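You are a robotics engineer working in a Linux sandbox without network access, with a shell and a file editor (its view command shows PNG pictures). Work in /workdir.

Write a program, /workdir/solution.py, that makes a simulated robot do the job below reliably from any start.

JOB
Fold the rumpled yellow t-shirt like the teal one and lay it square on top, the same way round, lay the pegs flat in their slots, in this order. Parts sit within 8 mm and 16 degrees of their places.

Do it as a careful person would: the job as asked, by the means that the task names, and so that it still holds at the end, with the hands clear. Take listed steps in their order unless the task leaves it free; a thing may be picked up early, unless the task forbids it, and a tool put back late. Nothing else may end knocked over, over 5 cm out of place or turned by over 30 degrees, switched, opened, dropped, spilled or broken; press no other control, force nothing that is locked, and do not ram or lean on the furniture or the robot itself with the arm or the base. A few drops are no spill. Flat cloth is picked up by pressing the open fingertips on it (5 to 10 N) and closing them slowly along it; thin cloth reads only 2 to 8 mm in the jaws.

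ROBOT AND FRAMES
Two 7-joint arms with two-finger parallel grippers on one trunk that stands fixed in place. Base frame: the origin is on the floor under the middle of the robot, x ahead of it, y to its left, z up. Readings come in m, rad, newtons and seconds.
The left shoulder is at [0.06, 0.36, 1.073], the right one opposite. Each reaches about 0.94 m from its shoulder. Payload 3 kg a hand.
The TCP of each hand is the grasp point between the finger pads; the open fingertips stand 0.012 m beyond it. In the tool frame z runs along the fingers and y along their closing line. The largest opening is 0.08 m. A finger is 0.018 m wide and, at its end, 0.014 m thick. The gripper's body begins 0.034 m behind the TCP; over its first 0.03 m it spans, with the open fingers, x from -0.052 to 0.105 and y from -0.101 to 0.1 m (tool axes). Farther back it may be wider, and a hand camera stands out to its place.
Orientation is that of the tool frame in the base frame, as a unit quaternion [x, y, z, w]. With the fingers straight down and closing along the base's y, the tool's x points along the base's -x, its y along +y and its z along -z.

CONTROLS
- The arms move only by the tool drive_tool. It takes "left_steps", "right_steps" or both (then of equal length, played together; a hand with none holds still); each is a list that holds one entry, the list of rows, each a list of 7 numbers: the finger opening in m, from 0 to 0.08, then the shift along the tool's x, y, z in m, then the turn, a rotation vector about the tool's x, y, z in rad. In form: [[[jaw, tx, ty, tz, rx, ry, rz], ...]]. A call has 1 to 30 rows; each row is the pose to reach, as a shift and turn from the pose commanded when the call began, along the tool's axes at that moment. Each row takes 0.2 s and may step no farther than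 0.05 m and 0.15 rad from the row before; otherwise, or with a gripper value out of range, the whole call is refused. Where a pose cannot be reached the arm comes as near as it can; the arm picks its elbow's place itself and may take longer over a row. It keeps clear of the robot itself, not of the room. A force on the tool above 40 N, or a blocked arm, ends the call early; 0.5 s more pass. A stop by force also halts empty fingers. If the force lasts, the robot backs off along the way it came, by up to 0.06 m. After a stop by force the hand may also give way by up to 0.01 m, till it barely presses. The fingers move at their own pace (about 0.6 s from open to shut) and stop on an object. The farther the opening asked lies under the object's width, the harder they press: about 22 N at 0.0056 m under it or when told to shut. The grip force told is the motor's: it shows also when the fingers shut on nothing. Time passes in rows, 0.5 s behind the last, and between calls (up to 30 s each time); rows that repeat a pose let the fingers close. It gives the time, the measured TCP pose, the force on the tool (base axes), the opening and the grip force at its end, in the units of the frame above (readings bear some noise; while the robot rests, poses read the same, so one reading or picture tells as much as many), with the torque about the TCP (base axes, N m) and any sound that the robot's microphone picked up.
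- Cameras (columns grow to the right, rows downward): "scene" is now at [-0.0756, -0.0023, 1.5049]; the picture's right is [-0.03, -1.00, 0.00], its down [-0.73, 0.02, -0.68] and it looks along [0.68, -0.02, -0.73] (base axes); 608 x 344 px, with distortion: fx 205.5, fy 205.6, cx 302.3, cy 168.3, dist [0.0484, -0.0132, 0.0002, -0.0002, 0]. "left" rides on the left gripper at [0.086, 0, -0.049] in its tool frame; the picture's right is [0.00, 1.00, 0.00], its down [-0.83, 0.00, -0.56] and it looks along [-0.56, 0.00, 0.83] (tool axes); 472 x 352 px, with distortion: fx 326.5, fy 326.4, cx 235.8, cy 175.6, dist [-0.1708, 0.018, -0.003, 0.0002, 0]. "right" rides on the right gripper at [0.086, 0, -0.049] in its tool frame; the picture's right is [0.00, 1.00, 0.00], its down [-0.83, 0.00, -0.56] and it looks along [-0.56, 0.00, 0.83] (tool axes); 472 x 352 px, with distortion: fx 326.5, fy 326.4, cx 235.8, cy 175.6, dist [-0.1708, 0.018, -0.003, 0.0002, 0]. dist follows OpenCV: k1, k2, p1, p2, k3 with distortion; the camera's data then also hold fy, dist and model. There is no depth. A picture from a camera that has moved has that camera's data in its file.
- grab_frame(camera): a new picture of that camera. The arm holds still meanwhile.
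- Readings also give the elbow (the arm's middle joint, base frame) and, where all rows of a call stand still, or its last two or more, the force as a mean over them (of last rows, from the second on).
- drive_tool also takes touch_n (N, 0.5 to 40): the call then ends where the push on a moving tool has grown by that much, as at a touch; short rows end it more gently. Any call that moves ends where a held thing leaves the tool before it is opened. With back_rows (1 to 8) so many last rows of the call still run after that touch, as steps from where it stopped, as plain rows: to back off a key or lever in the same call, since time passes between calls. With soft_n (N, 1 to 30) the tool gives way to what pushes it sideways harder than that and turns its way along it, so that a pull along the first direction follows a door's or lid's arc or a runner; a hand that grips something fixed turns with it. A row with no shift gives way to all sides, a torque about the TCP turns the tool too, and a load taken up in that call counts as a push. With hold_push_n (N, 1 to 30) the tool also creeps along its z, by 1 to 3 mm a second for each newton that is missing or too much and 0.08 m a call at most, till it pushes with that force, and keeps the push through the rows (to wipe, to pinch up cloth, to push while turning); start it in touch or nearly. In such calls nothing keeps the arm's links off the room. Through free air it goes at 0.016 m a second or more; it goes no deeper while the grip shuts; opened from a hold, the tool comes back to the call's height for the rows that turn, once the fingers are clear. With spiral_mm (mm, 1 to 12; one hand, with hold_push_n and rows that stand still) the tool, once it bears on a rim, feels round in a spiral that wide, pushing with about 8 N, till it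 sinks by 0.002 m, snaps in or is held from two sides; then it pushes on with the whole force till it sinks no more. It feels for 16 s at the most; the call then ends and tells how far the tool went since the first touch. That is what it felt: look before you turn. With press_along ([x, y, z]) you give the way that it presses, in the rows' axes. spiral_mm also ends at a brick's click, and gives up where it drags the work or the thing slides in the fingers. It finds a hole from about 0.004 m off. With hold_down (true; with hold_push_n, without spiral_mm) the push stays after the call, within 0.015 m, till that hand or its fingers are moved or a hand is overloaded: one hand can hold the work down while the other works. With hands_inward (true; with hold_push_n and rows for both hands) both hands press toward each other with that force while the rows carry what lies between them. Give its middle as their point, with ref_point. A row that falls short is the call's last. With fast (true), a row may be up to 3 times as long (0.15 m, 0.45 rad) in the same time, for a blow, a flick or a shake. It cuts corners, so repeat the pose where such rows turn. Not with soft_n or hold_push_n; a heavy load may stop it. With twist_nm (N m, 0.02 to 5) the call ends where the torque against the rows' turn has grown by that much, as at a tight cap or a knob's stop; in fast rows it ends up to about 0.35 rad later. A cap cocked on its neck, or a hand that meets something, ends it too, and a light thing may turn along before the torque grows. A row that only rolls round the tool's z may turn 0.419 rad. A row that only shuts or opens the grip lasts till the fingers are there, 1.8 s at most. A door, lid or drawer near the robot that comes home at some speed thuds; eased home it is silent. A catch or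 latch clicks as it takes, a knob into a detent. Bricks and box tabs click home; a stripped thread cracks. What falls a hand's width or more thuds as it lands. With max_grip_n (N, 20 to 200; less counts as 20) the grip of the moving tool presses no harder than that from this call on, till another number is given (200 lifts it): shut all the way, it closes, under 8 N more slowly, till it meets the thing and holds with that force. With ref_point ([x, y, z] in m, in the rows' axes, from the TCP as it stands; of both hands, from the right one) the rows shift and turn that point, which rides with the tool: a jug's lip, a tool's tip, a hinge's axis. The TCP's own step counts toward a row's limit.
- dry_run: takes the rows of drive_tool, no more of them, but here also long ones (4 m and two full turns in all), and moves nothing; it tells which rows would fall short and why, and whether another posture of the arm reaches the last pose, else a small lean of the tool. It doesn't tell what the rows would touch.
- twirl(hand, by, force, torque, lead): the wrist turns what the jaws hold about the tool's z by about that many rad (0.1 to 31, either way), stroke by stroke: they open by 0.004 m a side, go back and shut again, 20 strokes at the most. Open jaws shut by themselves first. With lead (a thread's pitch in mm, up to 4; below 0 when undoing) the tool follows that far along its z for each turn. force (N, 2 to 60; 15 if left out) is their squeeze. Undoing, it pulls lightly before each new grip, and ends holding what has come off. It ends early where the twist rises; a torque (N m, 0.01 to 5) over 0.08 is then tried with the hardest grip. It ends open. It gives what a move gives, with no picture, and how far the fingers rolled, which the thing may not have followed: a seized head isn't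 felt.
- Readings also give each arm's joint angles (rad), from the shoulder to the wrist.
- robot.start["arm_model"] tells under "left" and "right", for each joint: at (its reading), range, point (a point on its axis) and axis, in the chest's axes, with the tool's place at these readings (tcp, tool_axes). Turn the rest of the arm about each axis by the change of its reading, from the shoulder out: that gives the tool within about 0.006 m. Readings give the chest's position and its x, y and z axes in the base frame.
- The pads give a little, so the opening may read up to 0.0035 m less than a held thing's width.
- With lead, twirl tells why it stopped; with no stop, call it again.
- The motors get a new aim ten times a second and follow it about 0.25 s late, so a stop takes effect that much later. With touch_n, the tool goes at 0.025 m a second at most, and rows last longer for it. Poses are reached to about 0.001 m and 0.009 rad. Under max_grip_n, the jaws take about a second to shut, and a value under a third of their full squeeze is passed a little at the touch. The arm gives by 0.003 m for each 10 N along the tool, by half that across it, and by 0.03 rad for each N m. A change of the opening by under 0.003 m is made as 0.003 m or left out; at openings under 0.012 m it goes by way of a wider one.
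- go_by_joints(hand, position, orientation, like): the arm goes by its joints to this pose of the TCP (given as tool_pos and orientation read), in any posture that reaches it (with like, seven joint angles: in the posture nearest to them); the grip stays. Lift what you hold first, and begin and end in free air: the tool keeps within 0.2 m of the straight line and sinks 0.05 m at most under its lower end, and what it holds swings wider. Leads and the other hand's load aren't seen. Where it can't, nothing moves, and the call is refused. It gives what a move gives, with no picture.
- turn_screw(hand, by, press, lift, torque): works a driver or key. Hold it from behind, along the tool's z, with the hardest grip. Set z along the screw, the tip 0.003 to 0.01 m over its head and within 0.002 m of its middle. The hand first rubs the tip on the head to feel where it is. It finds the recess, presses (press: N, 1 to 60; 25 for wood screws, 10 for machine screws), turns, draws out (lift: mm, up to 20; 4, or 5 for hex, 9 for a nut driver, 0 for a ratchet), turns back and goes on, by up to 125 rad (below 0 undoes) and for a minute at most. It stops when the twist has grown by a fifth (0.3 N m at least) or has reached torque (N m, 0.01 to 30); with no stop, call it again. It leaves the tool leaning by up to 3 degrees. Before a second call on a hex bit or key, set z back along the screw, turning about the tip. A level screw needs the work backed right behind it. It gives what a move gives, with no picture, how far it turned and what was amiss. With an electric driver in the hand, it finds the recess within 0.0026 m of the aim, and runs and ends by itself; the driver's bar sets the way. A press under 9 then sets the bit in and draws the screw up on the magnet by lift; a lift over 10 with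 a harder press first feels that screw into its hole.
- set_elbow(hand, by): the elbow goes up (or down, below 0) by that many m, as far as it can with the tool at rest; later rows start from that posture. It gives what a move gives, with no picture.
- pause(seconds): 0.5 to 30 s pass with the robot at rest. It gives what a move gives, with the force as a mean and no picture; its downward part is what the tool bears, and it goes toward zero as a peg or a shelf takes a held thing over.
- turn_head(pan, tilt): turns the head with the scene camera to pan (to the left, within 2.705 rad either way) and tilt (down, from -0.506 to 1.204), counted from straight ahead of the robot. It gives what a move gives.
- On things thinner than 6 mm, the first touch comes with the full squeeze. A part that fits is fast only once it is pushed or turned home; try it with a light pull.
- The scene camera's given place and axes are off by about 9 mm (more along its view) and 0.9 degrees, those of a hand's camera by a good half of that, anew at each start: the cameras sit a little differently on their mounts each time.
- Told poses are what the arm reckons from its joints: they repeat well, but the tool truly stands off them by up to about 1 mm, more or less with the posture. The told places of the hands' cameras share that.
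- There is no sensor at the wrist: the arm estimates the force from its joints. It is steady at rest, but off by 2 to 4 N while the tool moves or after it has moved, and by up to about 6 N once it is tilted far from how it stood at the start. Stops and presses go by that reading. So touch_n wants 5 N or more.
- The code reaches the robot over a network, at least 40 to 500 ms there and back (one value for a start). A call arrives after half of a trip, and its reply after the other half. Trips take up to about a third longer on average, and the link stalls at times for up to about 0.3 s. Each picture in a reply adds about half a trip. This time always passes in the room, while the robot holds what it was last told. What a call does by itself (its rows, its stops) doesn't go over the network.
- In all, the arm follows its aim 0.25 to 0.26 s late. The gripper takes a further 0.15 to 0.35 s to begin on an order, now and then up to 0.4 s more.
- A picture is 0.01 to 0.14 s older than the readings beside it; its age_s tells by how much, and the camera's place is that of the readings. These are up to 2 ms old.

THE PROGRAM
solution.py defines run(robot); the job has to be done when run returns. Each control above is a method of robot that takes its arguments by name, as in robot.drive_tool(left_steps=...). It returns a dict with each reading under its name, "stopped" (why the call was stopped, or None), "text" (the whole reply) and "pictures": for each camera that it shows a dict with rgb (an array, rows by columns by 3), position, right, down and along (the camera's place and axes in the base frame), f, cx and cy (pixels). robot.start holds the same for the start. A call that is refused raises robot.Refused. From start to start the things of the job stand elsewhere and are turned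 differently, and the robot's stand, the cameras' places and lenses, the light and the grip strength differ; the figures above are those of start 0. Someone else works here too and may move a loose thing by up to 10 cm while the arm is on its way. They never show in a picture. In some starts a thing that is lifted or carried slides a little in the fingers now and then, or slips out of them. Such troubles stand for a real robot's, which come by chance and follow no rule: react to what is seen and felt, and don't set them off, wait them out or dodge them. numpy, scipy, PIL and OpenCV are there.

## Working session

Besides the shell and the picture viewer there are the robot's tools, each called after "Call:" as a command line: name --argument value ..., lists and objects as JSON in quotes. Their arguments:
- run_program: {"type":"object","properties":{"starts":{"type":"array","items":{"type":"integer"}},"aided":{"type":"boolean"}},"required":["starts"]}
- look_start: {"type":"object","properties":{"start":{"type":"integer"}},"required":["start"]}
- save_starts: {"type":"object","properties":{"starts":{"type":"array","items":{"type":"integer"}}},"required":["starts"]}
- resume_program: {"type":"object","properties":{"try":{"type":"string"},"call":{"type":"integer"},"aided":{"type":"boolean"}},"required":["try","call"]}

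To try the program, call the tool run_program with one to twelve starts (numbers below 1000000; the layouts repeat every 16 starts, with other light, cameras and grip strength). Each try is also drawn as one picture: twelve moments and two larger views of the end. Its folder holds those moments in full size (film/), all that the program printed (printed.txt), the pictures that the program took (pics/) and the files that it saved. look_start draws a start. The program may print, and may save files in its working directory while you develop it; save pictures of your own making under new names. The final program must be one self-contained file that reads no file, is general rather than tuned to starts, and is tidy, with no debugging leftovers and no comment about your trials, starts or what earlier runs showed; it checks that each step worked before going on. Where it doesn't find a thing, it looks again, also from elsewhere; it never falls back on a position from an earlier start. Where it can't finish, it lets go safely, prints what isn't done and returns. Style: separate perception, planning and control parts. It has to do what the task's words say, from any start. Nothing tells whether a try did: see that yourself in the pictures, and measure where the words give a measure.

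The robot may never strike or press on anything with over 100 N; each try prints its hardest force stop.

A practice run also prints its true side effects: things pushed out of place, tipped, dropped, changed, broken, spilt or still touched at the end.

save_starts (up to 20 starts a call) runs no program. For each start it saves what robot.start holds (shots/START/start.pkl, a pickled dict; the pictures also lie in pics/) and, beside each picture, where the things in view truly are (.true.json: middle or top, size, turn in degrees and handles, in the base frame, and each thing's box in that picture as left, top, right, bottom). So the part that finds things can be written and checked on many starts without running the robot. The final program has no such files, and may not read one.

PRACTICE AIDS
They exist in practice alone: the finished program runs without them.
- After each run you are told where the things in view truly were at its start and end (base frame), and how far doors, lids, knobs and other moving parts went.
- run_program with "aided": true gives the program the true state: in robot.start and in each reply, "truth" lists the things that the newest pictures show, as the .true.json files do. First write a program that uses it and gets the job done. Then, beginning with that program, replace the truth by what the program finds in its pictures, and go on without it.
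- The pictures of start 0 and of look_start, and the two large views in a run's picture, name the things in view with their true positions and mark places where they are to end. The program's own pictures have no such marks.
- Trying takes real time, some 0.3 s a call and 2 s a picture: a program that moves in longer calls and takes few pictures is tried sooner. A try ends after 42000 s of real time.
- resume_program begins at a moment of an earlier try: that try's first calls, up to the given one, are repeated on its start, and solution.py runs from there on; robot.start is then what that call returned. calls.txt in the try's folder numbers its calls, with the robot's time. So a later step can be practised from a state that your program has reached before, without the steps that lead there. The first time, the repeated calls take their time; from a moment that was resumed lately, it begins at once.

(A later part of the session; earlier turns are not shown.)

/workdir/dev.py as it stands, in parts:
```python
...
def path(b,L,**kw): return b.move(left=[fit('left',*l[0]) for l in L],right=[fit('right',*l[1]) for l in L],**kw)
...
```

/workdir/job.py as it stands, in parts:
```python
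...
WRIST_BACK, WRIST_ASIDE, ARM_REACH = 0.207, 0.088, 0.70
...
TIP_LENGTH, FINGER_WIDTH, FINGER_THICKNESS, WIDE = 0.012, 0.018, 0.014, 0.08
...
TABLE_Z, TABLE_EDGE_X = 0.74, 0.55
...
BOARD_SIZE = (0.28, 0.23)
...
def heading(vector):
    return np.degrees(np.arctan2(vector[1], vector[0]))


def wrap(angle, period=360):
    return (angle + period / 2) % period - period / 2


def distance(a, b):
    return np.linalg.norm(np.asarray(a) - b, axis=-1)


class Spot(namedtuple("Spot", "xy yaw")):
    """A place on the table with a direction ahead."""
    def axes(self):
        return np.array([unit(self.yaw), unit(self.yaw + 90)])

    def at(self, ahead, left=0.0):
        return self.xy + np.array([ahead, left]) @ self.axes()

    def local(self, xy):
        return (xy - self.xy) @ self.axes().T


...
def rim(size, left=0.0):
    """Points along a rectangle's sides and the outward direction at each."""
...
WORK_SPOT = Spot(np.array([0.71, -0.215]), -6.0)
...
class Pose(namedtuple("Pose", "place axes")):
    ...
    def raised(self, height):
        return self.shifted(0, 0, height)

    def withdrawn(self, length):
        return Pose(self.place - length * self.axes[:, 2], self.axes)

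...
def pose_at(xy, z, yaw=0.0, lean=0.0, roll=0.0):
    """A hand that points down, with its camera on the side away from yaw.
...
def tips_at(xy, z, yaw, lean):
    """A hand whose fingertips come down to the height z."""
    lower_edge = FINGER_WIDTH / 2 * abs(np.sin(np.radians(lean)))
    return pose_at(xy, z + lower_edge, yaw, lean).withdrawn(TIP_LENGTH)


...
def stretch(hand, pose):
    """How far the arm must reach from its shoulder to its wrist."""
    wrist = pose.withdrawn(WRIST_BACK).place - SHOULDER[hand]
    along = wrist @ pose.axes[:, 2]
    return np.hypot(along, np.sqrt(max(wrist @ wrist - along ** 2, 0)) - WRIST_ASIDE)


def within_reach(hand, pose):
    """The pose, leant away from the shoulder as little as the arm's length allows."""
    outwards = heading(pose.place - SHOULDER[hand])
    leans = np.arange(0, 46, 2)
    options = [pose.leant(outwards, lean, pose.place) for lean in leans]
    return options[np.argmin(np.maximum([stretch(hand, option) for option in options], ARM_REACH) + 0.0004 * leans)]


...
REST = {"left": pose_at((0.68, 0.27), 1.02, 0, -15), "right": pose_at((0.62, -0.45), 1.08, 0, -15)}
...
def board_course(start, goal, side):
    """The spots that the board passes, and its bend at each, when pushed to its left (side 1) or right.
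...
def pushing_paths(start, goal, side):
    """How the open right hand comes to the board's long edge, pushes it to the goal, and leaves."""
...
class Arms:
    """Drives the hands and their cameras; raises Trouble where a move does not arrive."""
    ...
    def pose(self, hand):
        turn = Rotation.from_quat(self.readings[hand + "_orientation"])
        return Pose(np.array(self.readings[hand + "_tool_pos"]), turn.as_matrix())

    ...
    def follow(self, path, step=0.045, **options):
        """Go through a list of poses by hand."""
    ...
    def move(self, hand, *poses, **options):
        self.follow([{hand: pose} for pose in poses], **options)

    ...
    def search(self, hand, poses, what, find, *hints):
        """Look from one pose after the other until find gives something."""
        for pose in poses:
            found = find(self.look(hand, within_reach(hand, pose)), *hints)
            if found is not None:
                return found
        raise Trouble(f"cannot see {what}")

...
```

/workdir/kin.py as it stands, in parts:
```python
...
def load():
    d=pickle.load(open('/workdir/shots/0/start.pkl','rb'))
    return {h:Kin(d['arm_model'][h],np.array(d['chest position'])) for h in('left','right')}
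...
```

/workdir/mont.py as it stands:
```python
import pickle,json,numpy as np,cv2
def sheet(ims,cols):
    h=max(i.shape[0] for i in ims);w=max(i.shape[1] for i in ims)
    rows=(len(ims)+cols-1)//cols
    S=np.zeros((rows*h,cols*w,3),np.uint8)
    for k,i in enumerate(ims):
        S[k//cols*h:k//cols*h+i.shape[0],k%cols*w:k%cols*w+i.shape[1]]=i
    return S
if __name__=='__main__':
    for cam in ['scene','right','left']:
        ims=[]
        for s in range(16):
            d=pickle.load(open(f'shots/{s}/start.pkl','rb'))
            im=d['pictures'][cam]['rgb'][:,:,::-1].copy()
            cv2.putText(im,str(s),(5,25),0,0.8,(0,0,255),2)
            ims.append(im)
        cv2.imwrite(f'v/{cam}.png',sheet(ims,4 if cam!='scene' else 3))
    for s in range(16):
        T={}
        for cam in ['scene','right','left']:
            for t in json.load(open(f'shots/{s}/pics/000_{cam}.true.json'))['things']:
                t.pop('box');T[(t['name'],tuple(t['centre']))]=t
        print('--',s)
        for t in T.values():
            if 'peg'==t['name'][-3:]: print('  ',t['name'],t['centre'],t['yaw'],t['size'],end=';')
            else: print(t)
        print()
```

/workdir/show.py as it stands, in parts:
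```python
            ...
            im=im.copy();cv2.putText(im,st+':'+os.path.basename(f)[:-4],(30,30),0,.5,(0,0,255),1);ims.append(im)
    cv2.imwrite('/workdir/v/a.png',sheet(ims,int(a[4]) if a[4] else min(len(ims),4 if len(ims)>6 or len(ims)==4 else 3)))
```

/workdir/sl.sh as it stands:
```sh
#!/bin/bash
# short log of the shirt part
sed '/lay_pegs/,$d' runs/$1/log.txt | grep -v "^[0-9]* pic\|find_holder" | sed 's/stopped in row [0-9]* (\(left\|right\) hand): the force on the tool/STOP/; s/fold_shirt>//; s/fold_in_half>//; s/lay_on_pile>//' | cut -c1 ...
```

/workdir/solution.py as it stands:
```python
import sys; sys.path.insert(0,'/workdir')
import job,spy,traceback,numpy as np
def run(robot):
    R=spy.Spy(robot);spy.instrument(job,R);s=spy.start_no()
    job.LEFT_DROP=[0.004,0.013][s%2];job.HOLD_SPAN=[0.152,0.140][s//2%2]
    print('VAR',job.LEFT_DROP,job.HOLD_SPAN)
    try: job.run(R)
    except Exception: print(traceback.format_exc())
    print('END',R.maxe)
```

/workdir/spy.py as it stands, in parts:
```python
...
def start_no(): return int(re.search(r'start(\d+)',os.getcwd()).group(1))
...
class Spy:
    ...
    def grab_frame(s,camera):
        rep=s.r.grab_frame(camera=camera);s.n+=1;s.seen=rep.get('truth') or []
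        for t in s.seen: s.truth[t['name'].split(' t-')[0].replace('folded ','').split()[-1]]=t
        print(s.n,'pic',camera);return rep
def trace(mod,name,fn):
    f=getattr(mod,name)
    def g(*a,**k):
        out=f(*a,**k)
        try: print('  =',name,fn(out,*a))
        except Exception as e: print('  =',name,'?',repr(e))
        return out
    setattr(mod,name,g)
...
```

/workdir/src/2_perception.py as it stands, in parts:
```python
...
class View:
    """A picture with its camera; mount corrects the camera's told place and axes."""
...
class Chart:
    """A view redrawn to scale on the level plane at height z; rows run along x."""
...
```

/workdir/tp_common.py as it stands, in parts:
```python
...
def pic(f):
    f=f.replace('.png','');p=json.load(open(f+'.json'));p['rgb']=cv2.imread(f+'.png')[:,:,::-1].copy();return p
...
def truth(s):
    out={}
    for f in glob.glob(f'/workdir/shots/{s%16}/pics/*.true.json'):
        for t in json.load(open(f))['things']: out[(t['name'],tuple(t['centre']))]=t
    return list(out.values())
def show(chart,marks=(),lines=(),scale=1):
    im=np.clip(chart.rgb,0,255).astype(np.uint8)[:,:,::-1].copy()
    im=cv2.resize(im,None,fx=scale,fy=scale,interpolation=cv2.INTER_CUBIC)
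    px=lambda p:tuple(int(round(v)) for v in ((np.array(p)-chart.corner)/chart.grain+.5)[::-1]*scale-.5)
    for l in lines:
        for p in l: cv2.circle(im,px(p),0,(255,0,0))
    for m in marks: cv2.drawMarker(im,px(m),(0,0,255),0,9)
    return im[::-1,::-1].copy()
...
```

```bash
cd /workdir && cat spy.py tp_common.py && ./sl.sh 022_start21 170
```

```text
"""dev: robot proxy that logs each call"""
import sys,os,re,time,traceback,numpy as np
from scipy.spatial.transform import Rotation as Rot
def start_no(): return int(re.search(r'start(\d+)',os.getcwd()).group(1))
def r3(v): return '['+' '.join('%.3f'%x for x in v)+']'
class Spy:
    def __init__(s,robot):
        s.r=robot;s.Refused=robot.Refused;s.start=dict(robot.start);s.truth={};s.seen=[];s.n=0
        sys.stdout=open('log.txt','w',buffering=1)
        if 'left_opening' not in s.start: s.start.update(robot.pause(seconds=0.5))
    def where(s):
        return [f.name for f in traceback.extract_stack() if f.filename.endswith(('job.py','solution.py')) and f.name not in('play','follow','move','look','picture','<listcomp>','<genexpr>','run','work')][-2:]
    def show(s,rep,hands,extra):
        s.n+=1
        print(f"{s.n} t{rep['time_s']:.0f}",'>'.join(s.where()),extra,(rep['stopped'] or '')[:80],*[f"|{h[0]} {r3(rep[h+'_tool_pos'])} o{rep[h+'_opening']:.4f} f{rep[h+'_wrist_force'][2]:.0f} e{rep[h+'_elbow'][1]:.2f}" for h in hands])
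        s.maxe=max(getattr(s,'maxe',0),rep['left_elbow'][1])
        odd=[l[:200] for l in rep['text'].split('\n') if l and not l.startswith(('left_','right_','time_s','chest','head','left joints','right joints','truth','Done','done','stopped in','stops so'))]
        if odd: print('   !',odd)
    def drive_tool(s,**kw):
        rep=s.r.drive_tool(**kw);hands=[h for h in('left','right') if h+'_steps' in kw]
        s.show(rep,hands,f"{len(kw[hands[0]+'_steps'][0])}r");return rep
    def go_by_joints(s,**kw):
        rep=s.r.go_by_joints(**kw);s.show(rep,[kw['hand']],'joints');return rep
    def pause(s,**kw): s.n+=1;return s.r.pause(**kw)
    def grab_frame(s,camera):
        rep=s.r.grab_frame(camera=camera);s.n+=1;s.seen=rep.get('truth') or []
        for t in s.seen: s.truth[t['name'].split(' t-')[0].replace('folded ','').split()[-1]]=t
        print(s.n,'pic',camera);return rep
def trace(mod,name,fn):
    f=getattr(mod,name)
    def g(*a,**k):
        out=f(*a,**k)
        try: print('  =',name,fn(out,*a))
        except Exception as e: print('  =',name,'?',repr(e))
        return out
    setattr(mod,name,g)
def sp(s): return None if s is None else r3(s.xy)+' %.1f'%s.yaw
def tr(t): return r3(t['centre'][:2])+' %.0f'%(t['yaw']+90)
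def instrument(job,R):
    T=R.truth;import numpy as np
    trace(job,'find_mount',lambda m,*a:None if m is None else r3(m))
    trace(job,'find_sleeves',lambda s,*a:s and [sp(x) for x in s.values()])
    trace(job,'corner_is_there',lambda s,*a:s)
    trace(job,'find_hem',lambda s,*a:(sp(s),T and T['yellow']['own_corners'][:2]))
    trace(job,'find_half_fold',lambda s,*a:(s and (sp(s.edge),'%.3f'%s.length),T and [T['yellow'].get(k) for k in('own_corners','neck','top_z')]))
    trace(job,'find_board',lambda s,*a:(sp(s),T and tr(T['board'])))
    trace(job,'find_teal',lambda s,*a:(s and (sp(s.spot),r3(s.size)),T and tr(T['teal'])))
    trace(job,'find_folded_yellow',lambda s,*a:(s and (sp(s.spot),r3(s.size)),T and T['yellow']))
    def pegs(c): 
        P=[t for t in R.seen if t['name']=='red peg'];t=min(P,key=lambda t:np.linalg.norm(t['centre'][:2]-c));return r3(t['centre']),t['yaw'],t.get('tilt')
    trace(job,'find_held_peg',lambda s,v,g,z:(None if s is None else r3(g.local(s)*1000),T and (r3(g.local(np.array(min([t for t in R.seen if t['name']=='red peg'],key=lambda t:np.linalg.norm(t['centre'][:2]-g.xy))['centre'][:2]))*1000),pegs(g.xy))))
    trace(job,'find_holder',lambda s,*a:(sp(s),T and tr(T['holder'])))
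    trace(job,'survey_pegs',lambda s,*a:s and (s[1],[sp(p.spot)+r3(p.size) for p in s[2]]))
    trace(job,'spring_height',lambda s,v,h,sl:('%.1f'%(s*1000),T and pegs(sl.xy)))
    T0=job.Trouble.__init__
    def init(self,*a): print('  TROUBLE',*a);T0(self,*a)
    job.Trouble.__init__=init
import sys,glob,json,re,time,cv2,numpy as np
sys.path.insert(0,'/workdir')
from job import *
from mont import sheet
def pic(f):
    f=f.replace('.png','');p=json.load(open(f+'.json'));p['rgb']=cv2.imread(f+'.png')[:,:,::-1].copy();return p
def pics(run,s,cam): return [f for f in sorted(glob.glob(f'/workdir/runs/{run:03d}_start{s}/pics/*_{cam}.png')) if '/000_' not in f]
def truth(s):
    out={}
    for f in glob.glob(f'/workdir/shots/{s%16}/pics/*.true.json'):
        for t in json.load(open(f))['things']: out[(t['name'],tuple(t['centre']))]=t
    return list(out.values())
def show(chart,marks=(),lines=(),scale=1):
    im=np.clip(chart.rgb,0,255).astype(np.uint8)[:,:,::-1].copy()
    im=cv2.resize(im,None,fx=scale,fy=scale,interpolation=cv2.INTER_CUBIC)
    px=lambda p:tuple(int(round(v)) for v in ((np.array(p)-chart.corner)/chart.grain+.5)[::-1]*scale-.5)
    for l in lines:
        for p in l: cv2.circle(im,px(p),0,(255,0,0))
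    for m in marks: cv2.drawMarker(im,px(m),(0,0,255),0,9)
    return im[::-1,::-1].copy()
np.set_printoptions(precision=4,suppress=True,linewidth=200)
VAR 0.013 0.152
1 t3 calibrate 9r  |l [0.679 0.271 1.020] o0.0799 f-1 e0.34 |r [0.620 -0.449 1.081] o0.0799 f-1 e-0.37
2 t5 calibrate>search 3r  |l [0.680 0.269 1.019] o0.0799 f0 e0.34
4 t7 calibrate 3r  |l [0.670 0.294 1.017] o0.0799 f1 e0.35
6 t9 calibrate 9r  |l [0.710 0.301 0.822] o0.0799 f-0 e0.38
8 t13 calibrate 15r  |l [0.709 0.287 0.820] o0.0799 f1 e0.28
10 t16 calibrate 9r  |l [0.606 0.063 0.974] o0.0799 f-0 e0.25
  = find_mount [-0.003 -0.006 0.005 0.012 -0.003 -0.007]
12 t19 spread_shirt>search 11r  |l [0.631 -0.040 1.040] o0.0799 f-0 e0.21
  = find_sleeves ['[0.751 -0.026] -62.4', '[0.876 -0.247] 79.9']
14 t23 spread_shirt 8r  |l [0.707 -0.023 0.915] o0.0354 f-0 e0.22 |r [0.826 -0.248 0.914] o0.0354 f-0 e-0.31
15 t25 spread_shirt 3r  |l [0.708 -0.022 0.914] o0.0354 f0 e0.22
  = corner_is_there True
17 t26 spread_shirt 3r  |r [0.826 -0.248 0.914] o0.0354 f-0 e-0.31
  = corner_is_there True
19 t28 spread_shirt>hover 3r  |l [0.757 -0.043 0.814] o0.0354 f0 e0.20 |r [0.876 -0.228 0.815] o0.0354 f0 e-0.30
20 t29 spread_shirt>pinch 3r  |l [0.758 -0.043 0.759] o0.0354 f5 e0.20 |r [0.876 -0.226 0.758] o0.0354 f4 e-0.30
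21 t32 spread_shirt>pinch 3r  |l [0.760 -0.045 0.759] o0.0031 f8 e0.20 |r [0.877 -0.225 0.757] o0.0027 f8 e-0.30
22 t37 spread_shirt>carry 23r  |l [0.628 0.156 0.879] o0.0027 f1 e0.28 |r [0.628 -0.275 0.880] o0.0027 f1 e-0.33
23 t40 spread_shirt>carry 6r  |l [0.870 0.150 0.801] o0.0027 f-0 e0.26 |r [0.870 -0.271 0.800] o0.0027 f1 e-0.32
24 t42 spread_shirt>grip 1r  |l [0.870 0.150 0.800] o0.0398 f0 e0.26 |r [0.870 -0.270 0.801] o0.0398 f1 e-0.31
25 t46 spread_shirt 12r  |l [0.540 -0.021 1.119] o0.0799 f-2 e0.26 |r [0.602 -0.382 0.999] o0.0398 f1 e-0.36
26 t47 spread_shirt>search 3r  |l [0.541 -0.020 1.119] o0.0799 f-1 e0.26
  = find_hem ('[0.616 -0.027] -0.7', [[0.622, 0.125, 0.748], [0.623, -0.181, 0.754]])
28 t51 halve_shirt>hover 13r  |l [0.825 0.108 0.815] o0.0398 f-0 e0.23 |r [0.820 -0.171 0.815] o0.0398 f0 e-0.30
29 t53 halve_shirt>pinch 3r  |l [0.826 0.111 0.760] o0.0398 f4 e0.23 |r [0.821 -0.169 0.757] o0.0398 f1 e-0.29
30 t55 halve_shirt>pinch 3r  |l [0.827 0.111 0.758] o0.0020 f6 e0.23 |r [0.822 -0.169 0.757] o0.0034 f6 e-0.29
31 t61 halve_shirt>carry 23r  |l [0.807 -0.071 1.035] o0.0020 f1 e0.23 |r [0.530 -0.070 1.036] o0.0031 f0 e-0.31
32 t64 halve_shirt>carry 14r  |l [0.807 0.150 0.775] o0.0020 f-1 e0.32 |r [0.529 0.149 0.774] o0.0031 f-0 e-0.14
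33 t66 halve_shirt>grip 1r  |l [0.808 0.150 0.775] o0.0299 f0 e0.32 |r [0.528 0.149 0.774] o0.0303 f-1 e-0.14
34 t68 halve_shirt 2r  |l [0.808 0.165 0.856] o0.0299 f-1 e0.34 |r [0.528 0.165 0.855] o0.0303 f1 e-0.14
35 t72 halve_shirt 17r  |r [0.619 -0.451 1.082] o0.0796 f-0 e-0.39
36 t75 halve_shirt>search 10r  |l [0.599 0.052 1.080] o0.0799 f0 e0.30
  = find_half_fold (('[0.672 0.168] -90.8', '0.246'), [[[0.83, -0.004, 0.742], [0.559, 0.011, 0.741], [0.523, 0.043, 0.642], [0.865, 0.019, 0.75]], [0.657, -0.068, 0.742]
38 t77 search 3r  |r [0.620 -0.450 1.080] o0.0796 f-0 e-0.39
  = find_board ('[0.780 -0.441] 2.3', '[0.777 -0.442] 2')
40 t81 slide_board 17r  |r [0.802 -0.583 0.768] o0.0796 f0 e-0.46
41 t86 slide_board 23r  |r [0.706 -0.394 0.754] o0.0796 f0 e-0.38
42 t89 slide_board 8r  |r [0.652 -0.335 0.755] o0.0796 f1 e-0.35
43 t90 slide_board 5r  |r [0.650 -0.365 0.904] o0.0796 f-0 e-0.36
44 t94 lay_on_pile 13r  |r [0.600 -0.479 1.001] o0.0796 f-1 e-0.38
45 t95 search 6r  |l [0.559 -0.120 1.099] o0.0799 f-1 e0.22
  = find_teal (('[0.674 -0.211] 0.3', '[0.220 0.176]'), '[0.675 -0.210] -1')
47 t97 take_by_hold_line>search 6r  |l [0.601 0.051 1.080] o0.0799 f1 e0.30
  = find_half_fold (('[0.671 0.169] -90.8', '0.246'), [[[0.83, -0.004, 0.742], [0.559, 0.011, 0.741], [0.523, 0.043, 0.642], [0.865, 0.019, 0.75]], [0.657, -0.068, 0.742]
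49 t99 take_by_hold_line 5r  |l [0.701 0.159 0.950] o0.0799 f-1 e0.34
50 t103 take_by_hold_line 9r  |l [0.739 0.160 0.920] o0.0799 f1 e0.34 |r [0.699 -0.120 0.952] o0.0796 f0 e-0.30
51 t106 take_by_hold_line>hover 7r  |l [0.766 0.149 0.819] o0.0700 f-1 e0.36 |r [0.764 -0.001 0.820] o0.0697 f1 e-0.26
52 t107 take_by_hold_line>pinch 3r  |l [0.767 0.151 0.761] o0.0700 f1 e0.36 |r [0.764 -0.002 0.762] o0.0697 f1 e-0.25
53 t115 take_by_hold_line>pinch 3r  |l [0.768 0.149 0.757] o0.0061 f7 e0.36 |r [0.765 -0.001 0.758] o0.0078 f7 e-0.25
54 t119 carry 20r  |l [0.577 -0.022 1.144] o0.0058 f1 e0.35 |r [0.714 -0.092 1.156] o0.0075 f-0 e-0.30
55 t123 carry 14r  |l [0.569 -0.297 0.956] o0.0054 f0 e0.16 |r [0.721 -0.302 0.970] o0.0075 f-1 e-0.40
56 t126 carry 11r  |l [0.568 -0.131 0.812] o0.0054 f1 e0.26 |r [0.721 -0.135 0.825] o0.0075 f0 e-0.34
57 t127 grip 1r  |l [0.568 -0.130 0.812] o0.0245 f2 e0.26 |r [0.721 -0.135 0.824] o0.0245 f1 e-0.34
58 t128 lay_on_pile 2r  |l [0.558 -0.092 0.856] o0.0245 f1 e0.30 |r [0.720 -0.126 0.883] o0.0245 f0 e-0.34
59 t130 lay_on_pile 6r  |l [0.539 0.098 1.000] o0.0799 f0 e0.31
60 t136 lay_on_pile 19r  |r [0.600 -0.478 1.000] o0.0799 f1 e-0.39
61 t138 search 8r  |l [0.561 -0.120 1.102] o0.0799 f-0 e0.21
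  = find_folded_yellow (('[0.673 -0.200] 2.9', '[0.243 0.191]'), {'name': 'yellow t-shirt', 'centre': [0.662, -0.198, 0.802], 'corners': [[0.554, -0.292, 0.814], [0.779, 
63 t140 search 3r  |l [0.560 -0.120 1.100] o0.0799 f-0 e0.21
  = find_board ('[0.672 -0.206] -2.4', '[0.672 -0.207] -2')
65 t143 fold_shirt 10r  |l [0.681 0.270 1.021] o0.0799 f0 e0.34
66 t147 slide_board 13r  |r [0.627 -0.059 0.770] o0.0799 f-1 e-0.23
67 t152 slide_board 23r  |r [0.690 -0.238 0.757] o0.0799 f3 e-0.32
68 t156 slide_board 14r  |r [0.822 -0.309 0.756] o0.0799 f3 e-0.32
69 t157 slide_board 5r  |r [0.820 -0.280 0.905] o0.0799 f-1 e-0.31
70 t161 search 15r  |r [0.619 -0.448 1.080] o0.0799 f-0 e-0.39
  = find_board ('[0.905 -0.417] 11.1', '[0.895 -0.427] 11')
```

```bash
cd /workdir && for s in 28 25 21 31 18 19; do echo == $s; grep -h "VAR\|find_hem\|find_half_fold\|find_teal\|find_folded" runs/022_start$s/log.txt | cut -c1-900; done; cat mont.py; ls runs/022_start21 runs/022_start21/film | head -40
```

```text
== 28
VAR 0.004 0.152
  = find_hem ('[0.578 -0.066] 1.2', [[0.58, 0.089, 0.75], [0.588, -0.226, 0.751]])
  = find_half_fold (('[0.668 0.161] -89.9', '0.237'), [[[0.828, -0.032, 0.742], [0.546, -0.026, 0.705], [0.527, 0.026, 0.633], [0.858, 0.047, 0.742]], [0.666, -0.065, 0.742], 0.767])
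  = find_teal (('[0.711 -0.218] -3.4', '[0.220 0.176]'), '[0.716 -0.218] -5')
  = find_half_fold (('[0.668 0.161] -89.9', '0.237'), [[[0.828, -0.032, 0.742], [0.546, -0.026, 0.705], [0.527, 0.026, 0.633], [0.858, 0.047, 0.742]], [0.666, -0.065, 0.742], 0.767])
  = find_folded_yellow (('[0.694 -0.207] -2.2', '[0.239 0.202]'), {'name': 'yellow t-shirt', 'centre': [0.69, -0.206, 0.8], 'corners': [[0.788, -0.314, 0.793], [0.807, -0.119, 0.8], [0.607, -0.116, 0.823], [0.579, -0.295, 0.807]], 'top_z': 0.83, 'own_corners': [[0.788, -0.156, 0.789], [0.743, -0.226, 0.793], [0.69, -0.18, 0.788], [0.726, -0.207, 0.793]], 'lies_open': 0.31, 'neck': [0.811, -0.229, 0.789]})
== 25
VAR 0.013 0.152
  = find_hem ('[0.583 -0.063] 1.3', [[0.584, 0.091, 0.751], [0.594, -0.224, 0.75]])
  = find_half_fold (('[0.673 0.163] -87.9', '0.239'), [[[0.845, -0.009, 0.742], [0.547, -0.026, 0.73], [0.53, 0.029, 0.647], [0.873, 0.029, 0.754]], [0.677, -0.067, 0.745], 0.773])
  = find_teal (('[0.609 -0.208] 8.0', '[0.219 0.176]'), '[0.611 -0.207] 7')
  = find_half_fold (('[0.674 0.163] -87.8', '0.240'), [[[0.845, -0.009, 0.742], [0.547, -0.026, 0.73], [0.53, 0.029, 0.647], [0.873, 0.029, 0.754]], [0.677, -0.067, 0.745], 0.773])
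  = find_folded_yellow (('[0.609 -0.196] 10.6', '[0.232 0.196]'), {'name': 'yellow t-shirt', 'centre': [0.599, -0.197, 0.801], 'corners': [[0.517, -0.302, 0.809], [0.73, -0.276, 0.795], [0.685, -0.085, 0.795], [0.491, -0.126, 0.816]], 'top_z': 0.828, 'own_corners': [[0.658, -0.162, 0.789], [0.677, -0.213, 0.798], [0.617, -0.146, 0.789], [0.617, -0.18, 0.802]], 'lies_open': 0.3, 'neck': [0.719, -0.186, 0.789]})
== 21
VAR 0.013 0.152
  = find_hem ('[0.616 -0.027] -0.7', [[0.622, 0.125, 0.748], [0.623, -0.181, 0.754]])
  = find_half_fold (('[0.672 0.168] -90.8', '0.246'), [[[0.83, -0.004, 0.742], [0.559, 0.011, 0.741], [0.523, 0.043, 0.642], [0.865, 0.019, 0.75]], [0.657, -0.068, 0.742], 0.776])
  = find_teal (('[0.674 -0.211] 0.3', '[0.220 0.176]'), '[0.675 -0.210] -1')
  = find_half_fold (('[0.671 0.169] -90.8', '0.246'), [[[0.83, -0.004, 0.742], [0.559, 0.011, 0.741], [0.523, 0.043, 0.642], [0.865, 0.019, 0.75]], [0.657, -0.068, 0.742], 0.776])
  = find_folded_yellow (('[0.673 -0.200] 2.9', '[0.243 0.191]'), {'name': 'yellow t-shirt', 'centre': [0.662, -0.198, 0.802], 'corners': [[0.554, -0.292, 0.814], [0.779, -0.289, 0.8], [0.763, -0.108, 0.824], [0.554, -0.123, 0.811]], 'top_z': 0.837, 'own_corners': [[0.729, -0.135, 0.8], [0.714, -0.226, 0.793], [0.675, -0.157, 0.789], [0.706, -0.161, 0.79]], 'lies_open': 0.3, 'neck': [0.787, -0.215, 0.789]})
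== 31
VAR 0.013 0.14
  = find_hem ('[0.579 -0.067] 2.0', [[0.579, 0.088, 0.75], [0.593, -0.226, 0.751]])
  = find_half_fold (('[0.666 0.167] -90.2', '0.239'), [[[0.809, 0.004, 0.742], [0.547, 0.026, 0.741], [0.513, 0.028, 0.656], [0.867, 0.039, 0.747]], [0.662, -0.06, 0.742], 0.771])
  = find_teal (('[0.693 -0.218] -2.9', '[0.221 0.177]'), '[0.697 -0.216] -4')
  = find_half_fold (('[0.666 0.168] -90.2', '0.239'), [[[0.809, 0.004, 0.742], [0.547, 0.026, 0.741], [0.513, 0.028, 0.656], [0.867, 0.039, 0.747]], [0.662, -0.06, 0.742], 0.771])
  = find_folded_yellow (('[0.691 -0.212] -1.7', '[0.234 0.189]'), {'name': 'yellow t-shirt', 'centre': [0.682, -0.207, 0.802], 'corners': [[0.8, -0.295, 0.804], [0.803, -0.129, 0.815], [0.581, -0.126, 0.807], [0.57, -0.287, 0.812]], 'top_z': 0.831, 'own_corners': [[0.754, -0.178, 0.792], [0.725, -0.235, 0.799], [0.719, -0.176, 0.788], [0.717, -0.222, 0.796]], 'lies_open': 0.3, 'neck': [0.804, -0.22, 0.79]})
== 18
VAR 0.004 0.14
  = find_hem ('[0.624 -0.030] -4.9', [[0.646, 0.13, 0.747], [0.617, -0.184, 0.753]])
== 19
VAR 0.013 0.14
  = find_hem ('[0.614 -0.032] -2.0', [[0.627, 0.127, 0.75], [0.615, -0.183, 0.753]])
  = find_half_fold (None, [[[0.836, -0.011, 0.742], [0.546, -0.016, 0.732], [0.531, 0.097, 0.637], [0.837, -0.009, 0.751]], [0.617, 0.065, 0.745], 0.79])
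  = find_half_fold (None, [[[0.836, -0.011, 0.742], [0.546, -0.016, 0.732], [0.531, 0.097, 0.637], [0.837, -0.009, 0.751]], [0.617, 0.065, 0.745], 0.79])
import pickle,json,numpy as np,cv2
def sheet(ims,cols):
    h=max(i.shape[0] for i in ims);w=max(i.shape[1] for i in ims)
    rows=(len(ims)+cols-1)//cols
    S=np.zeros((rows*h,cols*w,3),np.uint8)
    for k,i in enumerate(ims):
        S[k//cols*h:k//cols*h+i.shape[0],k%cols*w:k%cols*w+i.shape[1]]=i
    return S
if __name__=='__main__':
    for cam in ['scene','right','left']:
        ims=[]
        for s in range(16):
            d=pickle.load(open(f'shots/{s}/start.pkl','rb'))
            im=d['pictures'][cam]['rgb'][:,:,::-1].copy()
            cv2.putText(im,str(s),(5,25),0,0.8,(0,0,255),2)
            ims.append(im)
        cv2.imwrite(f'v/{cam}.png',sheet(ims,4 if cam!='scene' else 3))
    for s in range(16):
        T={}
        for cam in ['scene','right','left']:
            for t in json.load(open(f'shots/{s}/pics/000_{cam}.true.json'))['things']:
                t.pop('box');T[(t['name'],tuple(t['centre']))]=t
        print('--',s)
        for t in T.values():
            if 'peg'==t['name'][-3:]: print('  ',t['name'],t['centre'],t['yaw'],t['size'],end=';')
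            else: print(t)
        print()
runs/022_start21:
calls.txt
film
film.png
log.txt
pics
printed.txt
solution.py

runs/022_start21/film:
00_0s.png
01_19s.png
02_37s.png
03_61s.png
04_81s.png
05_99s.png
06_123s.png
07_147s.png
08_175s.png
09_207s.png
10_243s.png
11_280s.png
```

```bash
cd /workdir && cat > tp_pile.py <<'EOF'
# usage: tp_pile.py run starts... -> v/a.png : rectified pile after lay-down, with teal rectangle; prints truth corners in the teal frame
from tp_common import *
import ast
def info(run,s):
    L=open(f'/workdir/runs/{run:03d}_start{s}/log.txt').read().split('\n')
    out=[];last=None;teal=None;mount=np.zeros(6);var=''
    for l in L:
        if l.startswith('VAR'): var=l
        m=re.match(r'(\d+) pic (\w+)',l)
        if m: last=(int(m.group(1)),m.group(2))
        if '= find_mount [' in l: mount=np.array(l.split('[')[1].strip(']').split(),float)
        if '= find_teal' in l:
            m=re.search(r"'\[([-\d. ]+)\] ([-\d]+)'\)$",l)
            if m: teal=Spot(np.array(m.group(1).split(),float),float(m.group(2)))
            else:
                m=re.search(r"\(\('\[([-\d. ]+)\] ([-\d.]+)'",l);teal=Spot(np.array(m.group(1).split(),float),float(m.group(2)))
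        if '= find_folded_yellow' in l:
            t=ast.literal_eval(l[l.index('{'):l.rindex('}')+1]) if '{' in l and 'name' in l else None
            out.append((last,teal,mount,t,var))
    return out
def picfile(run,s,n):
    fs=sorted(glob.glob(f'/workdir/runs/{run:03d}_start{s}/pics/*.png'));fs=[f for f in fs if '/000_' not in f]
    L=[int(l.split()[0]) for l in open(f'/workdir/runs/{run:03d}_start{s}/log.txt') if re.match(r'\d+ pic',l)]
    return fs[L.index(n)]
if __name__=='__main__':
    run=int(sys.argv[1]);ims=[]
    for s in map(int,sys.argv[2:]):
        for (n,cam),teal,mount,t,var in info(run,s):
            v=View(pic(picfile(run,s,n)),mount);c=Chart(v,0.80,teal.xy,0.17,0.001)
            R=rim(np.array([0.229,0.189]))[0][::3]@teal.axes()+teal.xy
            im=show(c,[x[:2] for x in t['corners']]+[t['neck'][:2]] if t else [],[R])
            cv2.putText(im,str(s),(5,20),0,0.7,(0,0,255),2);ims.append(im)
            if t:
                C=teal.local(np.array(t['corners'])[:,:2])*1000
                o=[min(C,key=lambda p:distance(p,[a*114,b*94])) for a,b in((1,1),(1,-1),(-1,1),(-1,-1))]
                print(s,var,'FL,FR,NL,NR',*['(%.0f,%.0f)'%tuple(p) for p in o],'mid(%.0f,%.0f)'%tuple(teal.local(np.array(t['centre'][:2]))*1000),'neck(%.0f,%.0f)'%tuple(teal.local(np.array(t['neck'][:2]))*1000),'top',t['top_z'])
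    cv2.imwrite('/workdir/v/a.png',sheet(ims,4))
EOF
ls runs/022_start21/pics | head -30 | tr '\n' ' '; python3 tp_pile.py 22 28 25 21 31
```

```text
000_left.json 000_left.png 000_right.json 000_right.png 000_scene.json 000_scene.png 004_left.json 004_left.png 006_left.json 006_left.png 008_left.json 008_left.png 011_left.json 011_left.png 013_left.json 013_left.png 016_left.json 016_left.png 020_left.json 020_left.png 022_right.json 022_right.png 034_left.json 034_left.png 048_left.json 048_left.png 050_right.json 050_right.png 060_left.json 060_left.png 28 VAR 0.004 0.152 FL,FR,NL,NR (82,107) (80,-89) (-117,92) (-130,-89) mid(-27,10) neck(96,-3) top 0.83
25 VAR 0.013 0.152 FL,FR,NL,NR (88,112) (110,-83) (-109,95) (-105,-83) mid(-11,11) neck(110,8) top 0.828
21 VAR 0.013 0.152 FL,FR,NL,NR (86,104) (105,-77) (-122,85) (-120,-84) mid(-13,12) neck(112,-3) top 0.837
31 VAR 0.013 0.14 FL,FR,NL,NR (100,94) (108,-72) (-122,82) (-122,-80) mid(-16,8) neck(107,3) top 0.831
```

View /workdir/v/a.png

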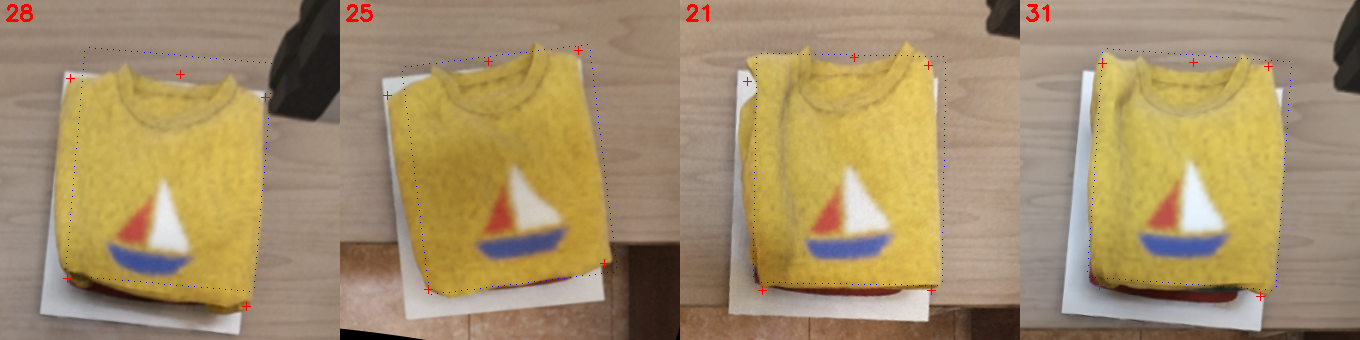

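```bash
cd /workdir && python3 -c "
import cv2
a=cv2.imread('runs/022_start31/film.png');print(a.shape)
cv2.imwrite('v/a.png',a[a.shape[0]*1//2:,:])
"; ls runs/022_start31/film; python3 -c "
import json
for t in json.load(open('/workdir/shots/0/pics/000_scene.true.json'))['things']:
    if 'peg' not in t['name']: print(t)
"
```

```text
(1000, 1280, 3)
00_0s.png
01_20s.png
02_37s.png
03_62s.png
04_84s.png
05_104s.png
06_126s.png
07_151s.png
08_178s.png
09_222s.png
10_263s.png
11_302s.png
{'name': 'yellow t-shirt', 'centre': [0.821, -0.126, 0.772], 'corners': [[0.868, -0.244, 0.748], [0.92, -0.17, 0.742], [0.75, -0.026, 0.743], [0.72, -0.075, 0.744]], 'top_z': 0.851, 'own_corners': [[0.742, -0.13, 0.741], [0.814, -0.122, 0.741], [0.87, -0.224, 0.741], [0.766, -0.049, 0.741]], 'lies_open': 0.21, 'neck': [0.905, -0.148, 0.745], 'box': [306, 140, 338, 156]}
{'name': 'cork mat', 'centre': [0.757, 0.304, 0.743], 'size': [0.2, 0.32, 0.006], 'yaw': -92.0, 'tilt': 0, 'foot_top_z': [0.74, 0.746], 'box': [218, 135, 267, 176]}
```

View /workdir/v/a.png

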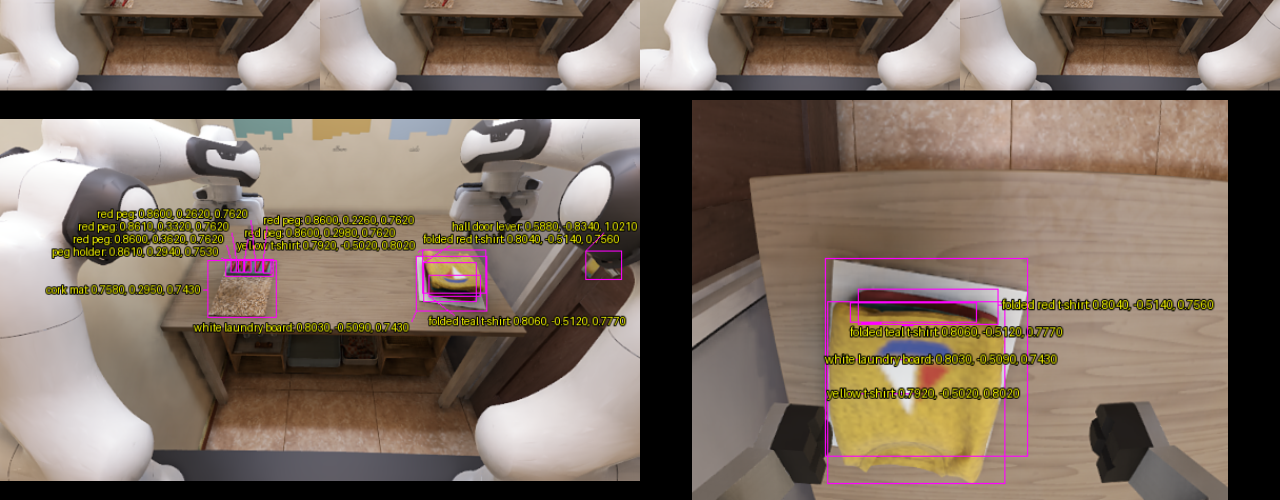

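```bash
cd /workdir && cat > tp_push.py <<'EOF'
from tp_common import *
import job
def fingers(pose):
    tip=pose.withdrawn(-TIP_LENGTH).place[:2]
    return [tip+s*0.047*pose.axes[:2,1] for s in(-1,1)]
def sim(board,poses,side,c2,mu,sub=6,trace=None):
    """quasi-static push; fingers are points 0.009 from the edge"""
    x,y=board.xy;th=np.radians(board.yaw);H=BOARD_SIZE[1]/2+FINGER_WIDTH/2
    F=[np.array(fingers(p)) for p in poses];W=np.array([1,1,1/c2])
    for a,b in zip(F,F[1:]):
        for k in range(sub):
            f0=a+(b-a)*k/sub;f1=a+(b-a)*(k+1)/sub
            t=np.array([np.cos(th),np.sin(th)]);n=side*np.array([-t[1],t[0]])
            J=[];g=[]
            for i in range(2):
                r=f1[i]-[x,y]
                if abs(r@t)>0.147: continue
                pen=r@n+H;r=r+n*0.009
                J.append((np.array([n[0],n[1],r[0]*n[1]-r[1]*n[0]]),np.array([t[0],t[1],r[0]*t[1]-r[1]*t[0]])));g.append((pen,(f1[i]-f0[i])@t))
            lam=np.zeros((len(J),2));d=np.zeros(3)
            for it in range(25):
                for i,((jn,jt),(pen,sl)) in enumerate(zip(J,g)):
                    l=max(0,lam[i,0]+(pen-jn@d)/(jn@(W*jn)));d+=W*jn*(l-lam[i,0]);lam[i,0]=l
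                    l=min(max(lam[i,1]+(sl-jt@d)/(jt@(W*jt)),-mu*l),mu*l);d+=W*jt*(l-lam[i,1]);lam[i,1]=l
            x+=d[0];y+=d[1];th+=d[2]
        if trace is not None: trace.append((x,y,np.degrees(th)))
    return Spot(np.array([x,y]),np.degrees(th))
if __name__=='__main__':
    D=[]
    for s in(28,25,21,31):
        L=[l for l in open(f'runs/022_start{s}/log.txt') if 'find_board' in l]
        P=[[Spot(np.array(a.split(),float),float(b)) for a,b in re.findall(r"'\[([-\d. ]+)\] ([-\d.]+)'",l)] for l in L]
        D.append((P[0][1],pushing_paths(P[0][0],WORK_SPOT,1)[1],1,P[1][1]))
        D.append((P[1][1],pushing_paths(P[1][0],P[0][0],-1)[1],-1,P[2][-1]))
    for c2 in(0.01,0.02,0.033):
        for mu in(0,0.1,0.3,0.6,1):
            E=[]
            for b,p,side,e in D:
                r=sim(b,p,side,c2,mu,3);E.append([*(r.xy-e.xy)*1000,r.yaw-e.yaw])
            E=np.array(E);print(c2,mu,'rms',np.sqrt((E**2).mean(0)).round(1),E[:,0].round())
EOF
python3 tp_push.py
```

```text
0.01 0 rms [78.4 11.2  8.7] [   4.  -78.   97. -114.   35. -115.   24.  -74.]
0.01 0.1 rms [58.7  7.7  8.3] [-17. -55.  76. -87.  15. -91.  -1. -49.]
0.01 0.3 rms [32.7  6.5  6.4] [-54. -13.  33. -30. -20. -48. -26. -13.]
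0.01 0.6 rms [29.2  6.7  4.2] [-63.  -2.   5. -15. -39. -15. -26. -11.]
0.01 1 rms [28.8  6.6  3.7] [-63.  -2.  -5. -15. -38. -11. -26. -11.]
0.02 0 rms [88.9  9.8  4.9] [  29.  -85.  131. -114.   42. -130.   31.  -74.]
0.02 0.1 rms [71.9  8.3  4.8] [   8.  -66.  112.  -91.   25. -113.   11.  -50.]
0.02 0.3 rms [43.7  8.3  4.2] [-20. -28.  74. -40.  -4. -81. -14.  -9.]
0.02 0.6 rms [32.4  9.1  4.1] [-48.  -1.  44.  -2. -29. -49. -30.   2.]
0.02 1 rms [33.3  8.2  4.8] [-70.  11.   3.  13. -51. -11. -30.   2.]
0.033 0 rms [107.9  12.    4.3] [  49. -104.  165. -127.   53. -156.   53.  -81.]
0.033 0.1 rms [92.4 12.6  4.2] [  29.  -89.  146. -109.   37. -142.   37.  -61.]
0.033 0.3 rms [65.6 10.9  4.3] [   3.  -58.  108.  -73.   12. -115.    9.  -25.]
0.033 0.6 rms [44.9 10.7  5.2] [-26. -25.  79. -30. -14. -83. -24.   2.]
0.033 1 rms [37.   9.4  6.4] [-63.   7.  41.  11. -46. -45. -30.  11.]
```

```bash
cd /workdir && cat > solution.py <<'EOF'
import sys; sys.path.insert(0,'/workdir')
import job,spy,traceback,pickle,numpy as np
from job import *
def plan(start,goal,side,k,c2):
    """k: share of the sideways way that is made by steering"""
    full=board_course(start,goal,side);n=len(full)-1;out=[]
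    for i,(s,b) in enumerate(full):
        f=i/n;lin=Spot(start.xy+(goal.xy-start.xy)*f,start.yaw+(goal.yaw-start.yaw)*f)
        out.append(Spot(lin.xy+k*(s.xy-lin.xy),lin.yaw+k*(s.yaw-lin.yaw)))
    L=distance(start.xy,goal.xy);mid=(start.yaw+goal.yaw)/2
    slip=np.tan(np.radians(wrap(heading(goal.xy-start.xy)-mid-90*side)))*(1-k)
    off=np.clip(-slip*0.124-c2*np.radians(goal.yaw-start.yaw)/L,-0.06,0.06)
    def behind(spot,off,gap=0.0):
        edge=Spot(spot.xy,spot.yaw+90*side)
        return tips_at(edge.at(-(BOARD_SIZE[1]+FINGER_WIDTH)/2-gap,off),TABLE_Z+0.0015,edge.yaw-180*side,-8 if side>0 else -28)
    while max(stretch('right',behind(s,off)) for s in out)>ARM_REACH+0.008 and abs(off)<0.085: off+=side*0.002
    above=lambda s,*st:[within_reach('right',behind(s,off,g).raised(h)) for g,h in st]
    print('OFF',round(off,3),'slip',round(slip,2))
    return above(out[0],(-0.06,0.16),(0.018,0.075),(0.018,0.015)),[behind(out[0],off,0.016)]+[behind(s,off) for s in out],above(out[-1],(0.015,0.005),(0.03,0.15)),out
def run(robot):
    R=spy.Spy(robot);s=spy.start_no();A=Arms(R);rec=[]
    def board(cam='left'):
        R.grab_frame(camera=cam);t=R.truth['board'];return Spot(np.array(t['centre'][:2]),t['yaw']+90)
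    try:
        A.follow([REST]);home=board('right');A.move('left',pose_at((0.54,-0.10),1.12,-25,-8))
        for k in ([0,0.5],[0.5,0])[s%2]:
          for side,goal in((1,Spot(np.array([0.70,-0.30]),-6.0)),(-1,home)):
            b=board('right') if side>0 else b
            come,push,leave,course=plan(b,goal,side,k,0.015);A.move('right',*come);seg=[(b,None)]
            for i,j in((0,7),(7,12),(12,17),(17,22)):
                A.move('right',*push[i:j],step=0.016);b=board('right');seg.append((b,A.pose('right')))
                print('B',side,k,spy.sp(b),'want',spy.sp(course[j-2]),'err',spy.r3(course[j-2].local(b.xy)),'%.0f'%(b.yaw-course[j-2].yaw))
            rec.append((side,k,push,seg));A.move('right',*leave);A.move('right',REST['right'] if side<0 else pose_at((0.62,-0.3),1.0,45))
    except Exception: print(traceback.format_exc())
    pickle.dump(rec,open('rec.pkl','wb'))
EOF
python3 - <<'EOF'
import sys;sys.path.insert(0,'/workdir')
from tp_common import *
for s in range(16):
    for t in truth(s):
        if 'board' in t['name']: print(s,t['centre'][:2],t['yaw']+90,end='; ')
EOF
```

```text
(no output)
```

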